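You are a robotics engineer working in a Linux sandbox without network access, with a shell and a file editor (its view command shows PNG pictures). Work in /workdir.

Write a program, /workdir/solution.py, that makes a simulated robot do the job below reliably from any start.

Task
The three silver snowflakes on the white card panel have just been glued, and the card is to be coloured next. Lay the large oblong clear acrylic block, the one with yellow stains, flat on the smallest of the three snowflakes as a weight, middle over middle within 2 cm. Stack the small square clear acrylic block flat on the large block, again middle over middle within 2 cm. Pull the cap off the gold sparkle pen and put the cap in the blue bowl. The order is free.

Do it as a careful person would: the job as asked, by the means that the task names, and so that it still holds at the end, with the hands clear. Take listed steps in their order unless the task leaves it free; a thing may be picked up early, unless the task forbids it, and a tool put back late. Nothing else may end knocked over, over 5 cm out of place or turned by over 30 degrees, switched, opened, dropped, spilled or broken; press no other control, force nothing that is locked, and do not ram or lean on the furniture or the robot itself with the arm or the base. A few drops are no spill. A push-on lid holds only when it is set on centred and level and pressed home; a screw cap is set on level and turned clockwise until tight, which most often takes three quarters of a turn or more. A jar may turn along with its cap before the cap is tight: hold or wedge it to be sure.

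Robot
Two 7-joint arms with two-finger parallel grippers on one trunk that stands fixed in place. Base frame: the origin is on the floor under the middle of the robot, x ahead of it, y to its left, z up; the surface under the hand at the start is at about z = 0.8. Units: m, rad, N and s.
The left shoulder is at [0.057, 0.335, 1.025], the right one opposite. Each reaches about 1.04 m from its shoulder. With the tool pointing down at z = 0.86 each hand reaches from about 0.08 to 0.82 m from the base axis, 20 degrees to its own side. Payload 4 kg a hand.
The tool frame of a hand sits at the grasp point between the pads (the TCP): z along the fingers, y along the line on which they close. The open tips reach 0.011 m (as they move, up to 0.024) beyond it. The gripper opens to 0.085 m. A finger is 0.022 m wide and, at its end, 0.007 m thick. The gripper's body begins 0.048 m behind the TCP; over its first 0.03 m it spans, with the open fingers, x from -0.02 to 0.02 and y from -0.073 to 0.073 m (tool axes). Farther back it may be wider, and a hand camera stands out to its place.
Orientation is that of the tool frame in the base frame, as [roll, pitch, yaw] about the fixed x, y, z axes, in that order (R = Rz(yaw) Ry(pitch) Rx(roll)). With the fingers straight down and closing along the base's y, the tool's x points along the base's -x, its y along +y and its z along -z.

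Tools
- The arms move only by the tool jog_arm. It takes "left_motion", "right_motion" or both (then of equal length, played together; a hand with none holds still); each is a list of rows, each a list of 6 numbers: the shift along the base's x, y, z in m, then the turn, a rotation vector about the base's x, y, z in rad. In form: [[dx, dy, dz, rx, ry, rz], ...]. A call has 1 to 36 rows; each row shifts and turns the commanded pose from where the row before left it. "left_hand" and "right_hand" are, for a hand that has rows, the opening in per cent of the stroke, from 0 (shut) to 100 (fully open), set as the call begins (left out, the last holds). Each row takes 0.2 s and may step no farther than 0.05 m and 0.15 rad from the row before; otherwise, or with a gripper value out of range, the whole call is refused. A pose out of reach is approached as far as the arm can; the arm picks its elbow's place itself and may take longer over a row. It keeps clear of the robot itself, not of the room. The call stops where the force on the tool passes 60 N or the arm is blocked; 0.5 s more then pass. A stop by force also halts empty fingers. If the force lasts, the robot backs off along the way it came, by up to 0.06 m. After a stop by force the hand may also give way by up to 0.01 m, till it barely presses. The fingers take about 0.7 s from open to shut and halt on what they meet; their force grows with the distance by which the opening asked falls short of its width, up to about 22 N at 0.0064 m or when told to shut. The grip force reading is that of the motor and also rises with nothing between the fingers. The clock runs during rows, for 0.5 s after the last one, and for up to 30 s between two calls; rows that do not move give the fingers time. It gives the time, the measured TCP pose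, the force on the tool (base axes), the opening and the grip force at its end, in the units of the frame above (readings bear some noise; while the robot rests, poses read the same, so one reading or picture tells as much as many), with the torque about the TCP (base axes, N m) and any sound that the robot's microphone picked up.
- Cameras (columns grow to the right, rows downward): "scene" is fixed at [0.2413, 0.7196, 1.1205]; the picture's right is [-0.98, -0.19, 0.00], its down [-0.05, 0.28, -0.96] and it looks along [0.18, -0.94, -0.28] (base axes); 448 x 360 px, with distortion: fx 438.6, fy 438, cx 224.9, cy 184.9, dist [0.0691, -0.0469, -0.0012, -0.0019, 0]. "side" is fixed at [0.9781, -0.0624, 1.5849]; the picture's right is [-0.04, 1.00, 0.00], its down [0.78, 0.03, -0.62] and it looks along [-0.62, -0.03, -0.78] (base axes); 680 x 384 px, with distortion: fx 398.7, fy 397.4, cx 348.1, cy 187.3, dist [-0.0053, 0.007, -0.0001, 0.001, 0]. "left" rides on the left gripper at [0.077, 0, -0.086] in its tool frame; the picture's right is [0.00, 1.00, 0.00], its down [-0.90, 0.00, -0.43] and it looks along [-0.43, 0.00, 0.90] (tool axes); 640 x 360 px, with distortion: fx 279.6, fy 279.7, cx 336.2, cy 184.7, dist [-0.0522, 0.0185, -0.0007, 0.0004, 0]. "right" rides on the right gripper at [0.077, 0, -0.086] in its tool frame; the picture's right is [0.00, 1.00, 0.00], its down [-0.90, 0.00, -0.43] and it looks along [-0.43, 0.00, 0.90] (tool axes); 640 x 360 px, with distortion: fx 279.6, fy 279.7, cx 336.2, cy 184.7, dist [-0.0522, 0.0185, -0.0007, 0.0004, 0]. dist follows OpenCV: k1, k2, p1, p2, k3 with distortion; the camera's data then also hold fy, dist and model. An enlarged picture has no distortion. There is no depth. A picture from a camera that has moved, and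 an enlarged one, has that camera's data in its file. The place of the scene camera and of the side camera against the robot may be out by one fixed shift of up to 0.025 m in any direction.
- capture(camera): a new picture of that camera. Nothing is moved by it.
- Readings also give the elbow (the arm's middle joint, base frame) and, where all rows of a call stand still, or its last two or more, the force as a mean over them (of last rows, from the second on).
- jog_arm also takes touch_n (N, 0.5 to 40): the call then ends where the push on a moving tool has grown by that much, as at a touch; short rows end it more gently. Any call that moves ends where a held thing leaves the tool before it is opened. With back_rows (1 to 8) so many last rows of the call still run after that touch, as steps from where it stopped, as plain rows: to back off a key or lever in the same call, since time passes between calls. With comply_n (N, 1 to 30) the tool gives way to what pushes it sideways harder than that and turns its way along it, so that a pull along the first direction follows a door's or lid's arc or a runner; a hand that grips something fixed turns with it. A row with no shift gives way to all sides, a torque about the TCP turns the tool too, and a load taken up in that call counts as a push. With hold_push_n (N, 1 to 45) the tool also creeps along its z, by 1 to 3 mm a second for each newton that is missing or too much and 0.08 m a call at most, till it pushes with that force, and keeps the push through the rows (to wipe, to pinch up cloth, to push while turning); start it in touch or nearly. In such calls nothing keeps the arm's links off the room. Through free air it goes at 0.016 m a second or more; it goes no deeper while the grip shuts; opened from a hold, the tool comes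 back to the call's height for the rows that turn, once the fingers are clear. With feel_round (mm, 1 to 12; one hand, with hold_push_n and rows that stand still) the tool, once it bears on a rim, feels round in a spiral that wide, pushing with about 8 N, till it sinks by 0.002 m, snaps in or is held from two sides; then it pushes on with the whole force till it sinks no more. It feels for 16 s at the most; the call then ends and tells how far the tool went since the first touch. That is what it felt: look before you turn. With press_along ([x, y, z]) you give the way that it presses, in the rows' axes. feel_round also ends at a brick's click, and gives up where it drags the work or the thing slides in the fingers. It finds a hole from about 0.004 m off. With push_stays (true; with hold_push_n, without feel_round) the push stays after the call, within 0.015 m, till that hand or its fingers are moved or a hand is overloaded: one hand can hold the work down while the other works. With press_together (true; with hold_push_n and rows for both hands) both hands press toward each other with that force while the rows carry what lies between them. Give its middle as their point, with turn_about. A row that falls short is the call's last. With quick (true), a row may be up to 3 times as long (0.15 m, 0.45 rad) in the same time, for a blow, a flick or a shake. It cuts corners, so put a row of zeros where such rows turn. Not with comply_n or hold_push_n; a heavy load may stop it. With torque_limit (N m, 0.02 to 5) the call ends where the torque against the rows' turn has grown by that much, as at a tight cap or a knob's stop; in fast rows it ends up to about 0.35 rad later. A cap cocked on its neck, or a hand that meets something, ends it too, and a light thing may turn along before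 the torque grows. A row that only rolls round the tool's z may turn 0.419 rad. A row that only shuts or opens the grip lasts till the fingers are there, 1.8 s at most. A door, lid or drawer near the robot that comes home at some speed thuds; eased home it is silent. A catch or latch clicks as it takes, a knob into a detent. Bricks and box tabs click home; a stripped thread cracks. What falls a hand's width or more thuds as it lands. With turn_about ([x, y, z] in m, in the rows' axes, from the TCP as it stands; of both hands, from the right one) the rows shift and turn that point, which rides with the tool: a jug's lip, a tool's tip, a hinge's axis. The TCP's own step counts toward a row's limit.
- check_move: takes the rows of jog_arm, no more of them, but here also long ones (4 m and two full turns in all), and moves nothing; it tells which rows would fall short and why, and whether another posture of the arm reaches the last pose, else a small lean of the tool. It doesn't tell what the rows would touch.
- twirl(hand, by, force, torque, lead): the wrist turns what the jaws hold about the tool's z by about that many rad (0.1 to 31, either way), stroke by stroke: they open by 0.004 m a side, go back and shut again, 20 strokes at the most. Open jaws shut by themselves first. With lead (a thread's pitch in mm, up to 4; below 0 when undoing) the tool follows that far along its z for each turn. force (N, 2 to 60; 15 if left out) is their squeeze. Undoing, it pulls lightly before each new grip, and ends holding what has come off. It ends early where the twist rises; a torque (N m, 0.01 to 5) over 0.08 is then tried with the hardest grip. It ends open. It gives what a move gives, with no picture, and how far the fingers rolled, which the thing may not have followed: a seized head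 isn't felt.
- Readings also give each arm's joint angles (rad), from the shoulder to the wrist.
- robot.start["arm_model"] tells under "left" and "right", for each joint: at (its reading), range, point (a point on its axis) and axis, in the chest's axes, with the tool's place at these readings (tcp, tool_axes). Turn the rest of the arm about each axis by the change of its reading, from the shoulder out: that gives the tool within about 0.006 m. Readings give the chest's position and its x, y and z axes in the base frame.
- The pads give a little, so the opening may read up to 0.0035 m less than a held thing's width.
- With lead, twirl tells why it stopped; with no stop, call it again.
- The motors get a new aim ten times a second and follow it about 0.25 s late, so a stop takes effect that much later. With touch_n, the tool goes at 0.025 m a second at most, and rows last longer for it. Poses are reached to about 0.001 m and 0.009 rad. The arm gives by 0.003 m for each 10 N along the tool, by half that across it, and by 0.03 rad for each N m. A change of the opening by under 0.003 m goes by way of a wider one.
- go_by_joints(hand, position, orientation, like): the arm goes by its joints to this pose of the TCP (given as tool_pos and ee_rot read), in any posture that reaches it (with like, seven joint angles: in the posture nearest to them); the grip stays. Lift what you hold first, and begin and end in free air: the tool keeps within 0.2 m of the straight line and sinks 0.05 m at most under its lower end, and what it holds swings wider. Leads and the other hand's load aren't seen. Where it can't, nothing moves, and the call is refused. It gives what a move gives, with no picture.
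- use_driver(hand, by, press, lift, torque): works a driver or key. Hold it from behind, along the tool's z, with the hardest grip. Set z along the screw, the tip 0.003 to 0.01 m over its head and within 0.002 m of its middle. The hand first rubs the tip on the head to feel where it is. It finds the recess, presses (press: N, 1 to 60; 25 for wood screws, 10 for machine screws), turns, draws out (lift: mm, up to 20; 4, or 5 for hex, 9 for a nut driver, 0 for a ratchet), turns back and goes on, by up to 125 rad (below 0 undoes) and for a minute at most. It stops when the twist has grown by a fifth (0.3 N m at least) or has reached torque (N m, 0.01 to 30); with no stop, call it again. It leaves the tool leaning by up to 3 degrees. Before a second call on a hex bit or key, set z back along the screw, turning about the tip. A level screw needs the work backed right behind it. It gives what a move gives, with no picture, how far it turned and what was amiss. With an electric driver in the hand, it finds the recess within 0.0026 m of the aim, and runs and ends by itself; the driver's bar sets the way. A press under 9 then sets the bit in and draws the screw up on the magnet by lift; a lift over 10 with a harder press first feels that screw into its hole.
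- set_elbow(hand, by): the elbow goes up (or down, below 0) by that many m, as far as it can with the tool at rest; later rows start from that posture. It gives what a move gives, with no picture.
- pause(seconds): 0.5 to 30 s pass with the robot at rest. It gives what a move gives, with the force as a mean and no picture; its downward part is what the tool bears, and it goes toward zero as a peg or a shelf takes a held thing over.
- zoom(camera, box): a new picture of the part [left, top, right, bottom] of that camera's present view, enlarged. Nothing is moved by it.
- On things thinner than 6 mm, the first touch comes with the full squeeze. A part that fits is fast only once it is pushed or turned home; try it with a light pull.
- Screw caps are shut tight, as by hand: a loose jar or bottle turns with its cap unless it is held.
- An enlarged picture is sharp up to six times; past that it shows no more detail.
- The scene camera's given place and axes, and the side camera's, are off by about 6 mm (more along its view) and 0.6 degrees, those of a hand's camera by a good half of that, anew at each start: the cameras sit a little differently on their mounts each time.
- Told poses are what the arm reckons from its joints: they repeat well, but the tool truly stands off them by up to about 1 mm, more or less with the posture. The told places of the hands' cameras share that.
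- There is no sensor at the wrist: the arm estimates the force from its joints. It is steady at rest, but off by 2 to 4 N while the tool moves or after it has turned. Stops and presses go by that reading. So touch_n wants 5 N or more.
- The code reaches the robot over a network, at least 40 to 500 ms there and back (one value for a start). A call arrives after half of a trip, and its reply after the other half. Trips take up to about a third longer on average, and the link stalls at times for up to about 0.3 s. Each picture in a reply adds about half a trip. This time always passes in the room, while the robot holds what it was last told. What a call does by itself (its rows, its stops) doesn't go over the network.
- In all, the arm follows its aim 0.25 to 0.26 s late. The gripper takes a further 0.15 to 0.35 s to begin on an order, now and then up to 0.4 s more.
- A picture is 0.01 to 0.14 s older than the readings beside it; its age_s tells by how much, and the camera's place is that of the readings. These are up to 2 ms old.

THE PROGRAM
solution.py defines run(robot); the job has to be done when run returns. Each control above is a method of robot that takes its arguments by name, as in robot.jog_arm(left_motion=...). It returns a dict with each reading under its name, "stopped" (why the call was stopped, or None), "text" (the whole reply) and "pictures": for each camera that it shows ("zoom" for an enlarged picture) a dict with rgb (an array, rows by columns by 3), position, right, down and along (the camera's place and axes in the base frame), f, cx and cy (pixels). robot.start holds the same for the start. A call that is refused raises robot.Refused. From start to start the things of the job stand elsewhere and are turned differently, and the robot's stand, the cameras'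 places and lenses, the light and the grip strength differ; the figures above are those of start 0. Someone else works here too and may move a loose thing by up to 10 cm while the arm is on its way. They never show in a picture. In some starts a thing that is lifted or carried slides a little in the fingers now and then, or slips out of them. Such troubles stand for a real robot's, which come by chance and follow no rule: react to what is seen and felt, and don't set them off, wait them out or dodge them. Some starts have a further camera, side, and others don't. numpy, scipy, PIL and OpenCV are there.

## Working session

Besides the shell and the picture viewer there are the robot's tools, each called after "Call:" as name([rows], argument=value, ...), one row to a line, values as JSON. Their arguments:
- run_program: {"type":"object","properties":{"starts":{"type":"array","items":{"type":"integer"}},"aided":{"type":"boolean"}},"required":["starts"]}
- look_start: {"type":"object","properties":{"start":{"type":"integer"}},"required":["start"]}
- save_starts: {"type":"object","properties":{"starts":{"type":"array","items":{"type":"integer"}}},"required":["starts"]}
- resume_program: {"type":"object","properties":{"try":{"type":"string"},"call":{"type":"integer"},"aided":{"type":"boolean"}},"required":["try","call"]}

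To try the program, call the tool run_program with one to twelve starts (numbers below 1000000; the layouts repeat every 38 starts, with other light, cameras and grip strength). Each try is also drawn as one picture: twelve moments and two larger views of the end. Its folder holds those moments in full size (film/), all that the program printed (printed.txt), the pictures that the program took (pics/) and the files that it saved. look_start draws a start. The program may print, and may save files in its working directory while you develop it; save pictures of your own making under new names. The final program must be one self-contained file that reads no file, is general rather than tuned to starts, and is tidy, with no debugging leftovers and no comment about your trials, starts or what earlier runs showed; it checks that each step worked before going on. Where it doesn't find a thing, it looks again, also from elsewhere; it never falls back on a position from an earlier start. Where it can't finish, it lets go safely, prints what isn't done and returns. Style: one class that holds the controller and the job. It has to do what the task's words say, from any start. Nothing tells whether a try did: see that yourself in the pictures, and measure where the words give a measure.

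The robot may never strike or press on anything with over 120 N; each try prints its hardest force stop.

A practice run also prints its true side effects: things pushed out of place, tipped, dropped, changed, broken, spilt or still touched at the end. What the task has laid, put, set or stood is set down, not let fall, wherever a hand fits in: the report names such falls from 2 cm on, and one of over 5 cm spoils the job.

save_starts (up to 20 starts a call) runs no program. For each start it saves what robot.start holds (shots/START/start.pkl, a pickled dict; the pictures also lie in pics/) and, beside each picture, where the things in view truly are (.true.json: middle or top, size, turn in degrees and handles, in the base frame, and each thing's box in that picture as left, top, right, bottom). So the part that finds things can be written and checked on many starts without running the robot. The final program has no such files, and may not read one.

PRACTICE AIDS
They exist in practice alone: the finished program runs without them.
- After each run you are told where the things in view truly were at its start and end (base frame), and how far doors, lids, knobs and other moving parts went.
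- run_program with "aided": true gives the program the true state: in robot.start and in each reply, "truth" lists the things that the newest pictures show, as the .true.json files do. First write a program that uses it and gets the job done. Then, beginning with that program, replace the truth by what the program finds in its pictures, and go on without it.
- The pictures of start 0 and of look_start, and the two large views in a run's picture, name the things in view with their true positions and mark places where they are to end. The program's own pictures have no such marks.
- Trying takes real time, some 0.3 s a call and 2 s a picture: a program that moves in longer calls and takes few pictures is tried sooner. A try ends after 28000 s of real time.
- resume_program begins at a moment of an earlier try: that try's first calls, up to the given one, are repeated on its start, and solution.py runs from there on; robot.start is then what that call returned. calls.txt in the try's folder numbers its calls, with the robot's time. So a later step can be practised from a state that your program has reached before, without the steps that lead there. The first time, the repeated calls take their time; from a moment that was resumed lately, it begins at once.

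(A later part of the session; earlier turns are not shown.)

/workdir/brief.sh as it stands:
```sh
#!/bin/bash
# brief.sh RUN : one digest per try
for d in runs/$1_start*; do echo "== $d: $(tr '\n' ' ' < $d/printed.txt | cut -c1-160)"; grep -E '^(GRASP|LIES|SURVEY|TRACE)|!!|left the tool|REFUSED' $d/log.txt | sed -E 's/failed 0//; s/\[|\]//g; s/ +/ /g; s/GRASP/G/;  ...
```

```bash
cd /workdir && ./brief.sh 016 | tail -60; cat runs/016_start28/log.txt | head -300
```

```text
== runs/016_start17: Done. calls 116 views 32 surveys 1 t 285.1 
SURVEY|L large flake False|G large right 90. 60. |L large flake True|L small large False|G small right 7. 7. |T0.87|L small large True|L cap bowl False|G cap right 90. 30. |L cap bowl True|L large flake True|T0.86|L small large True|
== runs/016_start24: Done. calls 118 views 32 surveys 1 t 299.4 
SURVEY|L large flake False|G large right 90. 45. |L large flake True|L small large False|G small left 312. 327. |T0.85|L small large True|L cap bowl False|G cap right 90. 60. |L cap bowl True|L large flake True|T0.87|L small large True|
== runs/016_start25: Done. calls 130 views 35 surveys 1 t 290.2 
SURVEY|L large flake False|G large left 270. 300. |G large right 90. 90. failed 1|G large right 90. 90. failed 1|L large flake True|L small large False|G small right 330. 330. |T0.84|L small large True|L cap bowl False|G cap right 90. 75. |L cap bowl True|L large flake True|T0.76|L small large True|
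== runs/016_start26: Done. calls 119 views 32 surveys 1 t 293.6 
SURVEY|L large flake False|G large left 270. 315. |L large flake True|L small large False|G small right 39. 39. |T0.91|L small large True|L cap bowl False|G cap left 270. 270. |L cap bowl True|L large flake True|T0.83|L small large True|
== runs/016_start27: Done. calls 171 views 43 surveys 1 t 440.4 
SURVEY|L large flake False|G large left 270. 270. |G large left 270. 270. |SLIP@39|L large flake False|G large left 270. 270. |G large left 270. 270. |G large left 270. 270. failed 1|L large flake True|L small large False|G small right 12. 12. |T0.85|L small large True|L cap bowl False|G cap right 90. 75. |L cap bowl True|L large flake True|T0.85|L small large True|
== runs/016_start28: Not done: cap in the blue bowl calls 232 views 65 surveys 4 t 542.6 
SURVEY|L large flake False|G large right 90. 60. |G large left 270. 270. failed 1|G large left 267. 267. failed 1|L large flake True|L small large False|G small right 35. 5. |T0.80|L small large True|L cap bowl False|G cap right 270. 240. |SLIP@110|L cap bowl False|G cap right -115. -115. |SURVEY|G cap right 86. 86. | !! REFUSED go_by_joints it found no way there; nothing moved| !! REFUSED go_by_joints it found no way there; nothing moved| !! check right hand would fall short: row 1, 2, 3 (row 1: joint 4 at its end (1 is at the shoulder); short by|G cap right 88. 88. failed 1| !! REFUSED go_by_joints it found no way there; nothing moved| !! REFUSED go_by_joints it found no way there; nothing moved| !! REFUSED go_by_joints it found no way there; nothing moved|SURVEY|SURVEY|G cap right 88. 88. failed 1| !! REFUSED go_by_joints it found no way there; nothing moved| !! check right hand would fall short: row 1, 2, 3 (row 1: joint 4 at its end (1 is at the shoulder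); short by|G cap left 268. 268. failed 2|G cap right 88. 88. failed 3| !! REFUSED go_by_joints it found no way there; nothing moved| !! check right hand would fall short: row 1, 2, 3 (row 1: joint 4 at its end (1 is at the shoulder); short by|G cap left 88. -2. failed 4| !! REFUSED go_by_joints it found no way there; nothing moved| !! check left hand would fall short: row 3, 4, 5 (row 3: joint 4 at its end (1 is at the shoulder); short by |G cap left 268. 268. failed 5| !! REFUSED go_by_joints it found no way there; nothing moved|L large flake True|T0.79|L small large True|
SURVEY
  1 t5.7 go_ right [0.3801, -0.45, 1.0603] F [-0.1, -0.8, -2.1] w 0.0852 0.1 q [-0.6, -0.2, 0.0, 2.1, -0.3, 0.9, 0.8]  
  2 t14.9 go_ left [0.5597, 0.2203, 1.0403] F [0.0, -0.6, 3.1] w 0.0852 0.1 q [0.3, 0.2, -0.1, 1.8, 0.2, 0.7, -0.4]  
  4 t17.5 go_ left [0.3401, 0.2204, 1.0601] F [-0.3, -1.4, 2.7] w 0.0852 0.0 q [0.7, -0.3, -0.0, 2.2, 0.4, 0.9, -0.8]  
  6 t23.5 go_ left [0.3801, 0.4508, 1.0605] F [-1.7, -2.1, 2.8] w 0.0852 0.1 q [-0.6, -0.2, 0.0, 2.1, -0.4, 0.9, 0.8]  
  7 t28.7 go_ right [0.58, -0.0995, 1.0403] F [0.5, -2.5, -3.1] w 0.0852 0.0 q [0.6, 0.4, 0.0, 1.6, 0.3, 0.8, -0.7]  
  9 t31.9 go_ right [0.3396, -0.0598, 1.0605] F [0.2, 0.1, -3.9] w 0.0852 0.1 q [1.0, 0.0, -0.1, 1.9, 0.5, 1.0, -1.3]  
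  11 t39.0 go_ right [0.3597, -0.4197, 1.0596] F [-0.1, 1.3, -3.2] w 0.0852 0.0 q [-0.5, -0.3, 0.0, 2.2, -0.3, 0.9, 0.7]  
mount {'left': array([ 0.003 , -0.0023,  0.0015]), 'right': array([-0.0038,  0.0007, -0.0045])}
FIND flake v0 r0.34 score 0.63 [0.7731 0.2245] 0 err [104.1 241.5] 1.3s
FIND flake v1 r0.34 score 0.35 [0.6333 0.6468] 0 err [-35.7 663.8] 1.3s
FIND flake v2 r0.34 score 0.64 [ 0.6715 -0.0175] 0 err [ 2.5 -0.5] 1.3s
FIND flake v3 r0.34 score 0.45 [ 0.5279 -0.4602] 0 err [-141.1 -443.2] 1.3s
FIND flake v4 r0.34 score 0.57 [ 0.5302 -0.4536] 0 err [-138.8 -436.6] 1.8s
  13 t49.9 go_ right [0.6328, -0.0275, 0.9502] F [-0.4, -1.2, -3.0] w 0.0852 0.0 q [0.6, 0.6, 0.0, 1.5, 0.2, 0.6, -0.4]  
FIND flake v5 r0.13 score 0.67 [ 0.6705 -0.0175] 0 err [ 1.5 -0.5] 0.4s
LIES large flake False
FIND large v0 r0.34 score 0.48 [0.4116 0.202 ] 90 err [ 3.6 -4. ] 1.0s
FIND large v1 r0.34 score 0.59 [0.4088 0.2058] 90 err [ 0.8 -0.2] 1.2s
FIND large v2 r0.34 score 0.27 [ 0.5432 -0.3778] 129 err [ 135.2 -583.8] 1.3s
FIND large v3 r0.34 score 0.34 [0.4114 0.2023] 90 err [ 3.4 -3.7] 1.1s
FIND large v4 r0.34 score 0.27 [ 0.542  -0.3856] 116 err [ 134.  -591.6] 1.1s
  clutter large 90 0.0
  clutter large 270 0.0
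GRASP large right [90. 60.] failed 0
  15 t61.6 go_ right [0.4089, 0.1658, 0.9498] F [0.3, -0.1, -1.8] w 0.0852 0.1 q [0.8, 0.6, -0.0, 1.5, -0.5, 0.7, 1.1]  
FIND large v6 r0.13 score 0.70 [0.4073 0.2083] 90 err [-0.7  2.3] 0.4s
  18 t64.2 jog right [0.4074, 0.2053, 0.8879] F [1.3, -1.2, -3.0] w 0.0804 0.0 q [0.8, 0.7, -0.1, 1.5, -0.5, 0.6, 1.1]  
      truth large acrylic block [0.408, 0.206, 0.806] -90.0 -> [0.398, 0.145, 0.806] -92.0 0
  19 t66.6 jog right [0.407, 0.2041, 0.8527] F [0.4, 0.2, 2.0] w 0.0804 0.1 q [0.8, 0.8, -0.1, 1.5, -0.5, 0.5, 1.1]  
FIND large v7 r0.03 score 0.09 [0.3831 0.199 ] 20 err [-14.9  54. ] 0.4s
  21 t68.5 jog right [0.407, 0.204, 0.8531] F [0.0, 0.4, 1.3] w 0.0804 0.1 q [0.8, 0.8, -0.1, 1.5, -0.5, 0.5, 1.1]  
  22 t70.0 jog right [0.4072, 0.2045, 0.8905] F [-1.1, -1.0, -0.3] w 0.0804 0.1 q [0.8, 0.7, -0.1, 1.5, -0.5, 0.6, 1.1]  
  23 t71.4 jog right [0.4064, 0.2036, 0.9493] F [-2.1, 1.4, 0.3] w 0.0852 0.1 q [0.8, 0.6, -0.0, 1.4, -0.4, 0.8, 1.0]  
  clutter large 90 0.0
  clutter large 270 0.0
GRASP large left [270. 270.] failed 1
  24 t75.9 go_ right [0.3798, -0.4497, 1.0605] F [-0.6, 0.2, 0.0] w 0.0852 0.0 q [-0.6, -0.2, 0.0, 2.1, -0.4, 0.9, 0.8]  
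  25 t80.5 go_ left [0.4078, 0.2483, 0.9503] F [-0.6, -0.6, 2.4] w 0.0852 0.0 q [-0.2, 0.3, -0.0, 2.0, -0.6, 1.0, 2.1]  
FIND large v8 r0.13 score 0.46 [0.3968 0.1448] 87 err [-1.2 -0.2] 0.3s
  27 t82.7 go_ left [0.4674, 0.2476, 0.9502] F [-0.2, -1.0, 3.1] w 0.0852 0.0 q [-0.2, 0.4, -0.0, 1.8, -0.5, 1.1, 2.0]  
FIND large v9 r0.13 score 0.54 [0.4004 0.1468] 87 err [2.4 1.8] 0.4s
  clutter large 87 0.081
  clutter large 267 0.039
GRASP large left [267. 267.] failed 1
  29 t85.0 go_ left [0.4021, 0.1866, 0.9507] F [-0.1, -0.9, 2.9] w 0.0852 0.0 q [-0.0, 0.3, -0.0, 2.0, -0.6, 1.0, 2.0]  
FIND large v10 r0.13 score 0.61 [0.3969 0.1464] 88 err [-1.1  1.4] 0.4s
  32 t87.8 jog left [0.3973, 0.1507, 0.8871] F [-1.2, -1.2, 2.2] w 0.0804 0.1 q [0.0, 0.4, -0.1, 2.1, -0.7, 0.7, 2.1]  
  33 t90.2 jog left [0.397, 0.1489, 0.8529] F [1.1, 0.2, 0.9] w 0.0804 0.1 q [-0.0, 0.5, -0.1, 2.2, -0.8, 0.6, 2.2]  
FIND large v11 r0.03 score 0.65 [0.3969 0.1445] 88 err [-1.1 -0.5] 0.2s
  35 t92.9 jog left [0.3971, 0.149, 0.8236] F [0.6, -0.3, -0.6] w 0.0804 0.0 q [-0.0, 0.6, -0.2, 2.2, -0.9, 0.5, 2.3]  
  36 t94.7 jog left [0.397, 0.1491, 0.8239] F [0.2, -0.1, 0.4] w 0.064 23.5 q [-0.0, 0.6, -0.2, 2.2, -0.9, 0.5, 2.3]  
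      truth large acrylic block [0.397, 0.145, 0.806] -92.0 -> [0.398, 0.145, 0.852] -92.0 0
  37 t96.1 jog left [0.3981, 0.1491, 0.8696] F [-0.1, -1.4, -0.9] w 0.064 23.9 q [0.0, 0.4, -0.1, 2.1, -0.8, 0.7, 2.1]  
      truth large acrylic block [0.398, 0.145, 0.852] -92.0 -> [0.675, 0.07, 0.847] -93.0 2
  38 t99.7 jog left [0.675, 0.0741, 0.869] F [-0.8, -0.2, -2.2] w 0.064 24.1 q [0.2, 1.0, 0.0, 1.0, -0.6, 1.2, 1.7]  
FIND flake v12 r0.13 score 0.84 [ 0.6685 -0.0175] 0 err [-0.5 -0.5] 1.1s
      truth large acrylic block [0.675, 0.07, 0.847] -93.0 -> [0.671, -0.018, 0.848] -93.0 2
  40 t102.6 jog left [0.6706, -0.014, 0.8695] F [0.2, 0.6, -1.3] w 0.064 23.9 q [0.3, 1.0, 0.0, 0.9, -0.5, 1.2, 1.5]  
      truth large acrylic block [0.671, -0.018, 0.848] -93.0 -> [0.671, -0.018, 0.818] -93.0 2
  41 t104.9 jog left [0.6709, -0.0139, 0.8404] F [-0.3, -0.6, -1.4] w 0.064 23.4 q [0.3, 1.0, 0.0, 1.0, -0.6, 1.1, 1.6]  
      truth large acrylic block [0.671, -0.018, 0.818] -93.0 -> [0.671, -0.018, 0.81] -93.0 0
  42 t109.0 jog left [0.6704, -0.0137, 0.8322] F [0.5, -1.0, 2.2] w 0.064 23.6 q [0.3, 1.0, 0.0, 1.0, -0.6, 1.1, 1.6] stopped in row 17 (left hand): the force on the tool changed by as much as was asked; the  
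  43 t111.2 jog left [0.6704, -0.0138, 0.8323] F [0.3, -0.7, 1.3] w 0.0804 0.1 q [0.3, 1.0, 0.0, 1.0, -0.6, 1.1, 1.6]  
  44 t112.8 jog left [0.6702, -0.0137, 0.8899] F [1.3, -0.4, 0.3] w 0.0804 0.1 q [0.3, 1.0, 0.0, 0.9, -0.6, 1.2, 1.5]  
  45 t114.5 jog left [0.6705, -0.0138, 0.9499] F [-1.1, -0.5, -0.2] w 0.0852 0.1 q [0.3, 0.9, 0.0, 0.8, -0.5, 1.3, 1.4]  
  46 t119.4 go_ left [0.6358, 0.0022, 0.9506] F [1.2, 1.2, 0.5] w 0.0852 0.1 q [0.5, 0.6, -0.0, 1.4, 0.0, 0.6, 0.0]  
FIND flake v13 r0.13 score 0.91 [ 0.6685 -0.0175] 0 err [-0.5 -0.5] 1.4s
  48 t122.0 go_ left [0.6358, 0.0023, 0.9506] F [0.8, 0.8, 0.6] w 0.0852 0.0 q [0.5, 0.6, -0.0, 1.4, 0.0, 0.6, 0.0]  
FIND large v14 r0.13 score 0.77 [ 0.6697 -0.0186] 87 err [-1.3 -0.6] 0.4s
LIES large flake True
  50 t123.7 go_ left [0.6351, 0.0016, 0.9507] F [1.1, 0.7, 1.2] w 0.0852 0.0 q [0.5, 0.6, -0.0, 1.4, 0.0, 0.6, 0.0]  
FIND large v15 r0.13 score 0.76 [ 0.6702 -0.0189] 87 err [-0.8 -0.9] 0.4s
LIES small large False
FIND small v0 r0.34 score 0.39 [0.7001 0.3157] 3 err [416.1 200.7] 0.7s
FIND small v1 r0.34 score 0.49 [0.2866 0.1161] 35 err [2.6 1.1] 0.8s
FIND small v2 r0.34 score 0.40 [ 0.7889 -0.2301] 57 err [ 504.9 -345.1] 0.7s
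FIND small v3 r0.34 score 0.34 [0.4223 0.1743] 88 err [138.3  59.3] 0.7s
FIND small v4 r0.34 score 0.33 [ 0.5442 -0.3373] -2 err [ 260.2 -452.3] 0.6s
  clutter small 35 0.214
  clutter small 124 0.275
  clutter small 214 0.213
  clutter small 304 0.285
GRASP small right [35.  5.] failed 0
  52 t131.8 go_ left [0.38, 0.4505, 1.0601] F [1.9, -0.9, 1.2] w 0.0852 0.0 q [-0.6, -0.2, 0.0, 2.1, -0.4, 0.9, 0.8]  
  53 t138.4 go_ right [0.2541, 0.0934, 0.9503] F [0.9, -1.1, -0.2] w 0.0852 0.0 q [1.3, 0.3, -0.1, 2.0, 0.6, 0.6, -1.3]  
FIND small v16 r0.13 score 0.73 [0.2858 0.1166] 35 err [1.8 1.6] 0.3s
  56 t140.9 jog right [0.2826, 0.1145, 0.8908] F [-0.4, 1.1, 3.5] w 0.0644 0.1 q [1.3, 0.4, 0.1, 2.0, 0.7, 0.4, -1.3]  
  57 t143.3 jog right [0.2828, 0.1143, 0.8559] F [-0.5, 0.2, -3.2] w 0.0644 0.1 q [1.4, 0.5, 0.2, 2.1, 0.8, 0.3, -1.4]  
FIND small v17 r0.03 score 0.80 [0.2865 0.1124] 33 err [ 2.5 -2.6] 0.3s
  59 t145.9 jog right [0.2822, 0.1151, 0.8261] F [-1.2, -2.0, 1.9] w 0.0644 0.1 q [1.5, 0.6, 0.3, 2.1, 0.9, 0.2, -1.6]  
  60 t147.8 jog right [0.2823, 0.1149, 0.8261] F [0.7, -1.9, 0.6] w 0.048 23.8 q [1.5, 0.6, 0.3, 2.1, 0.9, 0.2, -1.6]  
      truth small acrylic block [0.283, 0.116, 0.805] 35.0 -> [0.283, 0.116, 0.853] 35.0 1
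  61 t149.4 jog right [0.2822, 0.1145, 0.8739] F [-0.5, -1.6, -0.1] w 0.048 23.4 q [1.4, 0.5, 0.1, 2.0, 0.8, 0.3, -1.4]  
      truth small acrylic block [0.283, 0.116, 0.853] 35.0 -> [0.6, -0.023, 0.849] 5.0 2
  62 t153.6 jog right [0.5977, -0.024, 0.8728] F [0.6, -1.2, -0.5] w 0.048 23.7 q [0.7, 0.7, 0.0, 1.6, 0.5, 0.5, -1.0]  
FIND large v18 r0.13 score 0.74 [ 0.6707 -0.0229] 90 err [-0.3 -4.9] 0.4s
      truth small acrylic block [0.6, -0.024, 0.849] 5.0 -> [0.669, -0.019, 0.849] 5.0 2
  64 t155.6 jog right [0.6666, -0.0194, 0.873] F [-2.7, -2.6, 0.0] w 0.048 23.5 q [0.5, 0.8, -0.1, 1.4, 0.5, 0.6, -0.8]  
      truth small acrylic block [0.669, -0.019, 0.849] 5.0 -> [0.669, -0.019, 0.831] 5.0 2
  65 t157.2 jog right [0.6669, -0.0191, 0.8554] F [2.9, 2.3, -0.4] w 0.048 24.3 q [0.6, 0.8, -0.0, 1.4, 0.5, 0.5, -0.9]  
      truth small acrylic block [0.669, -0.019, 0.831] 5.0 -> [0.669, -0.019, 0.822] 5.0 2
  66 t162.2 jog right [0.6667, -0.0192, 0.8464] F [-1.2, -1.2, 0.3] w 0.048 23.9 q [0.6, 0.8, -0.0, 1.4, 0.5, 0.5, -0.9] stopped in row 21 (right hand): the force on the tool changed by as much as was asked; the 
  67 t164.0 jog right [0.6666, -0.0192, 0.8464] F [-0.4, -2.1, -0.5] w 0.064 0.1 q [0.6, 0.8, -0.0, 1.4, 0.5, 0.5, -0.9]  
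  68 t165.4 jog right [0.6663, -0.0196, 0.8893] F [0.9, 0.2, -1.2] w 0.064 0.0 q [0.5, 0.7, -0.1, 1.4, 0.5, 0.6, -0.8]  
  69 t167.1 jog right [0.6662, -0.0191, 0.9506] F [-1.0, -2.4, -0.9] w 0.0848 0.2 q [0.5, 0.7, -0.1, 1.3, 0.4, 0.8, -0.8]  
  70 t168.8 go_ right [0.6318, -0.0295, 0.9503] F [0.8, -0.6, -1.0] w 0.0848 0.1 q [0.5, 0.6, 0.0, 1.5, 0.2, 0.6, -0.4]  
FIND large v19 r0.13 score 0.70 [ 0.6708 -0.0177] 87 err [-0.2  0.3] 0.5s
  72 t170.6 go_ right [0.632, -0.0294, 0.95] F [0.0, -0.7, 0.2] w 0.0848 0.1 q [0.5, 0.6, 0.0, 1.5, 0.2, 0.6, -0.4]  
FIND small v20 r0.13 score 0.43 [ 0.6776 -0.0499] 100 err [  8.6 -31.9] 0.2s
TRACE small v21 score 0.80 [ 0.6701 -0.0179] err [1.1 0.1] 2.1s
LIES small large True
FIND pen v0 r0.34 score 0.24 [0.7667 0.2533] 60 err [369.2 384. ] 0.9s
FIND pen v1 r0.34 score 0.37 [0.2046 0.1872] 87 err [-200.6  320.2] 1.0s
FIND pen v2 r0.34 score 0.35 [ 0.7997 -0.2814] 171 err [ 376.9 -162.7] 0.9s
FIND pen v3 r0.34 score 0.78 [ 0.4074 -0.1337] 89 err [ 1.7 -0.7] 0.9s
FIND pen v4 r0.34 score 0.57 [ 0.4112 -0.1271] 90 err [5.2 5.9] 0.9s
  75 t186.2 go_ right [0.4066, -0.1737, 0.9499] F [-1.1, -1.6, -0.8] w 0.0848 0.1 q [-0.1, 0.3, -0.0, 2.1, -0.7, 1.0, 2.1]  
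FIND pen v22 r0.13 score 0.80 [ 0.4074 -0.1297] 90 err [1.4 3.3] 0.3s
GOLD 0.50
  77 t188.1 jog right [0.4073, -0.1658, 0.8934] F [-0.8, -1.7, 0.4] w 0.0448 0.0 q [-0.0, 0.4, -0.0, 2.1, -0.8, 0.8, 2.2]  
  78 t190.6 jog right [0.4076, -0.1663, 0.8589] F [-1.0, 0.2, -0.8] w 0.0448 0.1 q [-0.1, 0.5, -0.1, 2.2, -0.9, 0.7, 2.4]  
FIND pen v23 r0.03 score 0.81 [ 0.4079 -0.1312] 89 err [2.1 1.8] 0.2s
  80 t192.8 jog right [0.4076, -0.1662, 0.859] F [-0.5, 0.1, -1.5] w 0.0268 0.1 q [-0.1, 0.5, -0.1, 2.2, -0.9, 0.7, 2.4]  
  81 t195.0 jog right [0.407, -0.1658, 0.8282] F [1.4, 1.0, 2.4] w 0.0268 0.1 q [-0.1, 0.6, -0.1, 2.2, -1.0, 0.6, 2.5]  
  82 t197.0 jog right [0.4069, -0.1658, 0.8282] F [1.1, 0.8, 2.1] w 0.0116 23.8 q [-0.1, 0.6, -0.1, 2.2, -1.0, 0.6, 2.5]  
  83 t201.2 go_ left [0.4078, 0.0999, 0.9501] F [0.8, -0.9, 2.1] w 0.0852 0.1 q [0.2, 0.3, 0.0, 2.0, -0.8, 0.9, 1.9]  
  84 t202.9 jog left [0.4079, 0.0109, 0.8877] F [0.0, -0.1, 0.0] w 0.0268 0.1 q [0.3, 0.5, -0.1, 2.0, -0.9, 0.6, 1.9]  
  85 t203.9 jog left [0.4078, -0.0502, 0.8588] F [-0.3, 0.9, 0.1] w 0.0268 0.2 q [0.4, 0.6, -0.1, 2.0, -1.0, 0.5, 1.9]  
  86 t206.1 jog left [0.4077, -0.0497, 0.8282] F [0.1, -2.1, 0.4] w 0.0268 0.1 q [0.4, 0.7, -0.2, 2.0, -1.1, 0.4, 2.0]  
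< truncated lines 144-162 >
... 0.0, 2.1, 0.5, 1.1, -2.2]  
FIND bowl v25 r0.13 score 0.76 [ 0.3107 -0.4806] 0 err [-1.3 -1.6] 0.0s
LIES cap bowl False
  clutter cap 90 0.0
  clutter cap 270 0.0
GRASP cap right [270. 240.] failed 0
  100 t246.2 go_ right [0.4073, 0.0468, 0.9497] F [4.3, 0.0, 1.9] w 0.0848 0.1 q [1.0, 0.9, 0.0, 0.9, 0.3, 1.7, -2.6]  
FIND cap v26 r0.13 score 0.74 [ 0.4081 -0.0027] 90 err [ 0.1 -2.7] 0.4s
  103 t248.2 jog right [0.4087, -0.0003, 0.8947] F [0.9, 3.6, -0.2] w 0.0448 0.2 q [1.0, 0.8, 0.0, 1.2, 0.3, 1.5, -2.6]  
  104 t250.7 jog right [0.4077, 0.0016, 0.8581] F [0.8, -3.0, 4.6] w 0.0448 0.1 q [1.0, 0.9, 0.0, 1.2, 0.3, 1.4, -2.6]  
FIND cap v27 r0.03 score 0.78 [ 0.4086 -0.0017] 90 err [ 0.6 -1.7] 0.2s
  106 t252.9 jog right [0.4079, 0.0018, 0.8583] F [1.3, -3.8, 5.1] w 0.0268 0.0 q [1.0, 0.9, 0.0, 1.2, 0.3, 1.4, -2.6]  
  107 t255.1 jog right [0.4074, 0.001, 0.8281] F [-0.9, 1.9, -0.9] w 0.0268 0.0 q [1.0, 0.9, 0.0, 1.3, 0.3, 1.4, -2.6]  
  108 t256.9 jog right [0.4072, 0.0008, 0.8292] F [-1.7, 2.0, -2.5] w 0.0112 23.7 q [1.0, 0.9, 0.0, 1.3, 0.3, 1.4, -2.6]  
      truth gold pen cap [0.408, 0.0, 0.806] -161.0 -> [0.408, 0.0, 0.852] -127.0 90
  109 t258.3 jog right [0.4078, 0.0012, 0.8754] F [-2.4, 1.5, -3.5] w 0.0112 23.8 q [1.0, 0.8, 0.0, 1.2, 0.3, 1.5, -2.6]  
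      truth gold pen cap [0.408, 0.0, 0.852] -127.0 -> [0.356, -0.316, 0.806] 159.0 90
  110 t262.8 jog right [0.3561, -0.3467, 0.8755] F [-0.8, 2.3, -1.9] w 0.0 19.3 q [0.5, 0.5, 0.2, 2.0, 0.3, 1.0, -2.5] stopped in row 20 (right hand): the held thing left the tool; the commanded pose is now th 
  111 t263.7 jog right [0.3565, -0.345, 0.8754] F [-1.0, 2.2, -1.6] w 0.0 19.6 q [0.5, 0.5, 0.2, 2.0, 0.3, 1.0, -2.5]  
  112 t265.7 jog right [0.3565, -0.345, 0.8754] F [-1.1, 2.3, -0.9] w 0.0268 0.0 q [0.5, 0.5, 0.2, 2.0, 0.3, 1.0, -2.5]  
  113 t266.7 jog right [0.3567, -0.3447, 0.8902] F [-0.7, 2.5, -4.3] w 0.0268 0.0 q [0.5, 0.4, 0.2, 2.0, 0.3, 1.0, -2.5]  
  114 t268.1 jog right [0.3568, -0.3451, 0.9504] F [-2.1, 2.9, -2.7] w 0.0852 0.1 q [0.5, 0.3, 0.3, 1.9, 0.3, 1.2, -2.4]  
  115 t270.0 go_ right [0.3209, -0.4422, 0.9496] F [-0.3, 3.1, -2.4] w 0.0852 0.0 q [0.1, 0.2, 0.0, 2.2, 0.5, 1.1, -2.2]  
FIND bowl v28 r0.13 score 0.76 [ 0.3107 -0.4806] 0 err [-1.3 -1.6] 0.0s
LIES cap bowl False
  clutter cap -115 0.0
  clutter cap 65 0.0
GRASP cap right [-115. -115.] failed 0
  117 t272.4 go_ right [0.3722, -0.3113, 0.9496] F [0.0, 1.2, -2.4] w 0.0852 0.1 q [0.4, 0.4, 0.0, 1.9, 0.3, 1.3, -2.5]  
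FIND cap v29 r0.13 score 0.59 [ 0.356  -0.3176] 72 err [-0.  -1.6] 0.4s
  119 t274.5 go_ right [0.4262, -0.3375, 0.9502] F [-3.0, 2.3, -2.5] w 0.0852 0.0 q [0.3, 0.5, 0.1, 1.7, 0.4, 1.3, -2.4]  
FIND cap v30 r0.13 score 0.64 [ 0.3571 -0.3175] 70 err [ 1.1 -1.5] 0.4s
  121 t277.1 go_ right [0.3131, -0.2957, 0.9498] F [0.1, 1.4, -2.9] w 0.0852 0.0 q [0.5, 0.3, 0.0, 2.0, 0.3, 1.3, -2.6]  
FIND cap v31 r0.13 score 0.52 [ 0.3546 -0.3187] 68 err [-1.4 -2.7] 0.4s
SURVEY
  123 t288.7 go_ right [0.3802, -0.4497, 1.0604] F [-3.1, 1.4, -4.1] w 0.0852 0.1 q [-0.6, -0.2, 0.0, 2.1, -0.4, 0.9, 0.8]  
  124 t292.9 go_ left [0.5996, 0.2194, 1.0398] F [0.2, -0.7, 1.0] w 0.0852 0.1 q [0.2, 0.3, -0.0, 1.7, 0.2, 0.7, -0.4]  
  126 t295.6 go_ left [0.3797, 0.2197, 1.0596] F [0.1, -1.1, 1.1] w 0.0852 0.0 q [0.5, -0.2, -0.0, 2.1, 0.3, 0.8, -0.7]  
  128 t301.4 go_ left [0.3797, 0.4501, 1.0598] F [0.2, -1.3, 1.7] w 0.0852 0.0 q [-0.6, -0.2, 0.0, 2.1, -0.4, 0.9, 0.8]  
  129 t306.3 go_ right [0.6202, -0.0995, 1.0404] F [-1.6, 1.7, -3.0] w 0.0852 0.0 q [0.5, 0.4, 0.0, 1.4, 0.3, 0.9, -0.6]  
  131 t309.3 go_ right [0.3795, -0.0602, 1.0602] F [-0.2, 0.7, -3.5] w 0.0852 0.1 q [0.9, 0.1, -0.1, 1.9, 0.5, 1.0, -1.2]  
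  133 t315.8 go_ right [0.4, -0.4203, 1.0596] F [-1.4, 1.2, -2.8] w 0.0852 0.0 q [-0.4, -0.2, 0.0, 2.1, -0.3, 0.8, 0.6]  
mount {'left': array([ 0.003 , -0.0015,  0.0015]), 'right': array([-0.003 ,  0.0007, -0.0053])}
FIND cap v32 r0.34 score 0.64 [0.7541 0.2265] 86 err [398.1 542.5] 1.2s
FIND cap v33 r0.34 score 0.18 [0.5176 0.4714] 92 err [161.6 787.4] 1.2s
FIND cap v34 r0.34 score 0.40 [ 0.7708 -0.2771] 180 err [414.8  38.9] 1.7s
FIND cap v35 r0.34 score 0.45 [ 0.357  -0.3138] 68 err [1.  2.2] 1.9s
FIND cap v36 r0.34 score 0.48 [ 0.5745 -0.6959] 108 err [ 218.5 -379.9] 1.8s
  clutter cap 86 0.444
  clutter cap 266 0.445
GRASP cap right [86. 86.] failed 0
  !! REFUSED go_by_joints it found no way there; nothing moved
  136 t329.4 jog right [0.7193, 0.1322, 0.9603] F [-2.7, 0.3, -1.5] w 0.0852 0.1 q [0.5, 1.3, -0.4, 0.1, -0.0, 1.5, 0.9]  {'right hand out of reach, approached as far as the arm can': 'row 17 (row 17: joint 4 at its end (1 is at the shoulder); short by 0.024 m and 0.052 rad)'}
FIND cap v37 r0.13 score 0.65 [0.7521 0.2325] 88 err [396.1 548.5] 0.4s
  !! REFUSED go_by_joints it found no way there; nothing moved
  139 t331.7 jog right [0.7125, 0.1426, 0.9575] F [-2.3, 0.1, -2.2] w 0.0852 0.2 q [0.5, 1.3, -0.3, 0.0, -0.1, 1.5, 0.9]  {'right hand out of reach, approached as far as the arm can': 'row 1 (row 1: joint 4 at its end (1 is at the shoulder); short by 0.021 m and 0.052 rad)'}
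FIND cap v38 r0.13 score 0.66 [0.7531 0.2325] 88 err [397.1 548.5] 0.4s
  !! check right hand would fall short: row 1, 2, 3 (row 1: joint 4 at its end (1 is at the shoulder); short by 0.142 m and 0.0 rad; another posture of the arm reaches the last pose)
  142 t335.0 jog right [0.7125, 0.1422, 0.9573] F [-2.4, 0.2, -2.9] w 0.0272 0.1 q [0.5, 1.3, -0.3, 0.0, -0.1, 1.5, 0.9]  
  143 t336.3 jog right [0.712, 0.1431, 0.9502] F [-2.0, 0.7, -3.4] w 0.0852 0.0 q [0.5, 1.3, -0.3, 0.1, -0.0, 1.5, 0.9]  
  clutter cap 88 0.634
  clutter cap 268 0.636
GRASP cap right [88. 88.] failed 1
  !! REFUSED go_by_joints it found no way there; nothing moved
  145 t337.5 jog right [0.7132, 0.1443, 0.9494] F [-2.3, 0.0, -3.3] w 0.0852 0.1 q [0.5, 1.3, -0.3, 0.0, -0.0, 1.5, 0.9]  {'right hand out of reach, approached as far as the arm can': 'row 1 (row 1: joint 4 at its end (1 is at the shoulder); short by 0.03 m and 0.07 rad)'}
FIND cap v39 r0.13 score 0.64 [0.7526 0.2324] 88 err [396.6 548.4] 0.4s
  !! REFUSED go_by_joints it found no way there; nothing moved
  148 t339.7 jog right [0.7083, 0.1522, 0.949] F [-4.2, 0.7, -1.2] w 0.0852 0.0 q [0.5, 1.3, -0.3, 0.0, -0.0, 1.5, 0.9]  {'right hand out of reach, approached as far as the arm can': 'row 1 (row 1: joint 4 at its end (1 is at the shoulder); short by 0.018 m and 0.052 rad)'}
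FIND cap v40 r0.13 score 0.64 [0.753  0.2315] 88 err [397.  547.5] 0.4s
  !! REFUSED go_by_joints it found no way there; nothing moved
  151 t342.0 jog right [0.7092, 0.1523, 0.9494] F [-3.3, 0.8, -2.7] w 0.0852 0.1 q [0.5, 1.3, -0.3, 0.0, -0.1, 1.5, 0.9]  {'right hand out of reach, approached as far as the arm can': 'row 1 (row 1: joint 4 at its end (1 is at the shoulder); short by 0.037 m and 0.035 rad)'}
FIND cap v41 r0.13 score 0.64 [0.753  0.2315] 88 err [397.  547.5] 0.4s
SURVEY
  153 t349.0 go_ right [0.3797, -0.4505, 1.0605] F [1.2, 1.9, -3.3] w 0.0852 0.1 q [-0.6, -0.2, 0.0, 2.1, -0.4, 0.9, 0.8]  
  154 t352.8 go_ left [0.5306, 0.2736, 1.04] F [0.6, -0.9, 0.7] w 0.0852 0.1 q [0.1, 0.1, -0.0, 1.9, 0.1, 0.7, -0.3]  
  156 t355.6 go_ left [0.3101, 0.274, 1.0593] F [1.3, -0.3, -0.3] w 0.0852 0.0 q [0.5, -0.5, 0.0, 2.3, 0.3, 0.9, -0.6]  
  158 t361.1 go_ left [0.3799, 0.4503, 1.0598] F [-0.7, -1.2, 0.9] w 0.0852 0.0 q [-0.6, -0.2, 0.0, 2.1, -0.4, 0.9, 0.8]  
  159 t366.7 go_ right [0.5506, -0.0463, 1.0399] F [-1.5, -0.3, -2.5] w 0.0852 0.0 q [0.7, 0.4, 0.0, 1.5, 0.4, 0.9, -0.9]  
  161 t369.8 go_ right [0.3102, -0.0064, 1.0598] F [1.7, 2.1, -5.0] w 0.0852 0.0 q [1.2, 0.1, -0.1, 1.8, 0.5, 1.1, -1.5]  
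  163 t376.5 go_ right [0.3306, -0.3657, 1.0602] F [-0.9, 2.3, -3.8] w 0.0852 0.1 q [-0.2, -0.4, 0.0, 2.2, -0.1, 0.9, 0.3]  
mount {'left': array([ 0.003 , -0.0015,  0.0015]), 'right': array([-0.003 ,  0.0007, -0.0053])}
FIND cap v42 r0.34 score 0.29 [0.7682 0.5428] 42 err [412.2 858.8] 1.5s
FIND cap v43 r0.34 score 0.23 [0.5161 0.4706] 92 err [160.1 786.6] 1.7s
FIND cap v44 r0.34 score 0.40 [ 0.7708 -0.279 ] 182 err [414.8  37. ] 1.7s
FIND cap v45 r0.34 score 0.46 [ 0.355  -0.3127] 66 err [-1.   3.3] 1.7s
FIND cap v46 r0.34 score 0.48 [ 0.36   -0.3163] 70 err [ 4.  -0.3] 1.7s
SURVEY
  165 t387.6 go_ right [0.38, -0.4505, 1.0602] F [-3.0, 3.0, -4.7] w 0.0852 0.0 q [-0.6, -0.2, -0.0, 2.1, -0.4, 0.9, 0.8]  
  166 t392.6 go_ left [0.5638, 0.1397, 1.0399] F [0.2, -0.5, -0.1] w 0.0852 0.0 q [0.5, 0.3, -0.0, 1.7, 0.3, 0.8, -0.7]  
  168 t395.5 go_ left [0.3433, 0.1403, 1.0605] F [0.9, -0.6, 1.2] w 0.0852 0.0 q [0.9, -0.1, -0.0, 2.1, 0.5, 1.0, -1.1]  
  170 t402.5 go_ left [0.3798, 0.4503, 1.0599] F [0.3, -1.6, 1.2] w 0.0852 0.0 q [-0.6, -0.2, 0.0, 2.1, -0.4, 0.9, 0.8]  
  171 t407.1 go_ right [0.5839, -0.179, 1.0403] F [-0.7, 0.3, -4.0] w 0.0852 0.0 q [0.4, 0.3, -0.0, 1.7, 0.3, 0.8, -0.5]  
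  173 t410.4 go_ right [0.3433, -0.1399, 1.0603] F [-0.6, 0.1, -5.2] w 0.0852 0.1 q [0.9, -0.1, 0.0, 2.1, 0.5, 1.0, -1.2]  
  175 t418.1 go_ right [0.3635, -0.4996, 1.0597] F [-1.1, 2.4, -4.3] w 0.0852 0.0 q [-0.7, -0.2, 0.1, 2.1, -0.4, 0.9, 1.0]  
mount {'left': array([ 0.003 , -0.0015,  0.0015]), 'right': array([-0.0038,  0.0007, -0.0045])}
FIND cap v47 r0.34 score 0.60 [0.7555 0.2274] 88 err [399.5 543.4] 1.6s
FIND cap v48 r0.34 score 0.14 [0.2417 0.1917] 62 err [-114.3  507.7] 1.5s
FIND cap v49 r0.34 score 0.36 [ 0.7714 -0.2772] 164 err [415.4  38.8] 1.7s
FIND cap v50 r0.34 score 0.52 [ 0.356  -0.3157] 68 err [0.  0.3] 1.6s
FIND cap v51 r0.34 score 0.45 [ 0.5749 -0.6974] 108 err [ 218.9 -381.4] 1.6s
  clutter cap 88 0.405
  clutter cap 268 0.406
GRASP cap right [88. 88.] failed 1
  !! REFUSED go_by_joints it found no way there; nothing moved
  178 t432.2 jog right [0.7176, 0.127, 0.9587] F [-2.1, 1.2, -3.9] w 0.0852 0.0 q [0.5, 1.3, -0.4, 0.0, 0.0, 1.5, 0.9]  {'right hand out of reach, approached as far as the arm can': 'row 19 (row 19: joint 4 at its end (1 is at the shoulder); short by 0.031 m and 0.052 rad)'}
FIND cap v52 r0.13 score 0.66 [0.7535 0.2334] 88 err [397.5 549.4] 0.4s
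  !! check right hand would fall short: row 1, 2, 3 (row 1: joint 4 at its end (1 is at the shoulder); short by 0.16 m and 0.0 rad; another posture of the arm reaches the last pose)
  181 t435.4 jog right [0.7176, 0.127, 0.9591] F [-2.0, 1.5, -2.9] w 0.0272 0.1 q [0.4, 1.3, -0.4, 0.0, 0.0, 1.5, 0.9]  
  182 t437.0 jog right [0.7173, 0.1267, 0.9498] F [-2.1, -0.4, -3.7] w 0.0852 0.2 q [0.4, 1.2, -0.4, 0.1, 0.0, 1.4, 0.9]  
  clutter cap 88 0.638
  clutter cap 268 0.639
GRASP cap left [268. 268.] failed 2
  183 t443.0 go_ right [0.3794, -0.4499, 1.0597] F [0.1, 1.3, -4.0] w 0.0852 0.0 q [-0.6, -0.2, 0.0, 2.1, -0.4, 0.9, 0.8]  
  184 t448.7 go_ left [0.7549, 0.2735, 0.9504] F [0.0, 0.0, 1.1] w 0.0852 0.1 q [-0.1, 1.2, -0.1, 0.2, -0.4, 1.8, 1.6]  
FIND cap v53 r0.13 score 0.65 [0.75   0.2259] 88 err [394.  541.9] 0.3s
  187 t451.3 jog left [0.7496, 0.2289, 0.8938] F [0.8, 0.2, 1.3] w 0.0452 0.0 q [-0.1, 1.2, -0.1, 0.5, -0.4, 1.5, 1.7]  
  188 t453.8 jog left [0.7507, 0.2306, 0.8584] F [-0.9, -1.1, 0.2] w 0.0452 0.0 q [-0.1, 1.2, -0.1, 0.6, -0.4, 1.5, 1.7]  
FIND cap v54 r0.03 score 0.53 [0.7495 0.2279] 86 err [393.5 543.9] 0.1s
  190 t455.9 jog left [0.7508, 0.2304, 0.8588] F [-0.6, -1.5, 0.4] w 0.0272 0.1 q [-0.1, 1.2, -0.1, 0.6, -0.4, 1.5, 1.7]  
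  191 t457.9 jog left [0.7518, 0.2306, 0.8437] F [-0.1, 1.5, 0.5] w 0.0272 0.0 q [-0.1, 1.2, -0.1, 0.6, -0.4, 1.4, 1.7] stopped in row 7 (left hand): the force on the tool changed by as much as was asked; the c 
  192 t459.4 jog left [0.7519, 0.2304, 0.8437] F [0.0, 1.1, -0.2] w 0.0272 0.0 q [-0.1, 1.2, -0.1, 0.6, -0.4, 1.4, 1.7]  
  193 t460.8 jog left [0.7507, 0.2303, 0.8902] F [0.8, 0.0, -0.9] w 0.0272 0.1 q [-0.1, 1.2, -0.1, 0.5, -0.4, 1.5, 1.7]  
  194 t462.4 jog left [0.7511, 0.2296, 0.9493] F [0.2, 1.4, -1.0] w 0.0852 0.0 q [-0.1, 1.2, -0.1, 0.3, -0.4, 1.7, 1.6]  
  clutter cap 88 0.588
  clutter cap 268 0.589
GRASP cap right [88. 88.] failed 3
  195 t467.7 go_ left [0.3799, 0.4499, 1.0605] F [0.5, 0.2, -0.4] w 0.0852 0.0 q [-0.6, -0.2, 0.0, 2.1, -0.4, 0.9, 0.8]  
  !! REFUSED go_by_joints it found no way there; nothing moved
  197 t473.1 jog right [0.7148, 0.1303, 0.9586] F [-2.4, 1.7, -3.5] w 0.0852 0.0 q [0.5, 1.3, -0.4, 0.1, 0.0, 1.5, 0.9]  {'right hand out of reach, approached as far as the arm can': 'row 18 (row 18: joint 4 at its end (1 is at the shoulder); short by 0.027 m and 0.052 rad)'}
FIND cap v55 r0.13 score 0.66 [0.752  0.2324] 88 err [396.  548.4] 0.3s
  !! check right hand would fall short: row 1, 2, 3 (row 1: joint 4 at its end (1 is at the shoulder); short by 0.149 m and 0.0 rad; another posture of the arm reaches the last pose)
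  200 t476.2 jog right [0.7148, 0.1302, 0.9588] F [-1.8, 1.3, -3.5] w 0.0272 0.0 q [0.5, 1.3, -0.4, 0.1, 0.0, 1.5, 0.9]  
  201 t477.5 jog right [0.7153, 0.1299, 0.9502] F [-2.2, 1.5, -1.6] w 0.0852 0.1 q [0.4, 1.2, -0.4, 0.2, 0.0, 1.4, 0.9]  
  clutter cap 88 0.643
  clutter cap 268 0.645
GRASP cap left [88. -2.] failed 4
  202 t483.3 go_ right [0.38, -0.4497, 1.06] F [-2.7, 0.2, -2.4] w 0.0852 0.1 q [-0.6, -0.2, 0.0, 2.1, -0.3, 0.9, 0.8]  
  !! REFUSED go_by_joints it found no way there; nothing moved
  204 t488.9 jog left [0.7314, 0.206, 0.9548] F [0.1, 1.3, -1.3] w 0.0852 0.1 q [0.4, 1.3, -0.1, 0.0, 0.6, 1.9, -1.7]  {'left hand out of reach, approached as far as the arm can': 'row 16 (row 16: joint 4 at its end (1 is at the shoulder); short by 0.025 m and 0.087 rad)'}
FIND cap v56 r0.13 score 0.66 [0.752  0.2264] 88 err [396.  542.4] 0.3s
  !! check left hand would fall short: row 3, 4, 5 (row 3: joint 4 at its end (1 is at the shoulder); short by 0.124 m and 0.209 rad; no clear posture reaches the last pose from here; it does with the tool turned by [-0.454, 0.052, -0.244] rad about the base axes)
  207 t492.1 jog left [0.7314, 0.206, 0.9551] F [0.1, 1.6, -1.7] w 0.0268 0.1 q [0.4, 1.3, -0.1, 0.0, 0.6, 1.9, -1.7]  
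  208 t493.4 jog left [0.7305, 0.2058, 0.9494] F [0.4, 0.4, -1.2] w 0.0852 0.0 q [0.4, 1.3, -0.0, 0.1, 0.5, 1.9, -1.7]  
  clutter cap 88 0.685
  clutter cap 268 0.686
GRASP cap left [268. 268.] failed 5
  209 t503.9 go_ left [0.7531, 0.2662, 0.95] F [-0.6, 1.1, -0.9] w 0.0852 0.0 q [-0.1, 1.2, -0.1, 0.2, -0.4, 1.8, 1.6]  
FIND cap v57 r0.13 score 0.62 [0.751  0.2259] 88 err [395.  541.9] 0.3s
  !! REFUSED go_by_joints it found no way there; nothing moved
  212 t506.1 jog left [0.7596, 0.2657, 0.9495] F [1.4, -0.3, -0.2] w 0.0852 0.1 q [-0.1, 1.3, 0.0, 0.0, -0.6, 1.9, 1.6]  {'left hand out of reach, approached as far as the arm can': 'row 1 (row 1: joint 4 at its end (1 is at the shoulder); short by 0.024 m and 0.0 rad)'}
FIND cap v58 r0.13 score 0.66 [0.7505 0.2254] 88 err [394.5 541.4] 0.4s
  215 t508.6 jog left [0.7499, 0.2291, 0.8936] F [0.1, 0.9, -1.4] w 0.0452 0.2 q [-0.0, 1.1, 0.1, 0.5, -0.6, 1.6, 1.7]  
```

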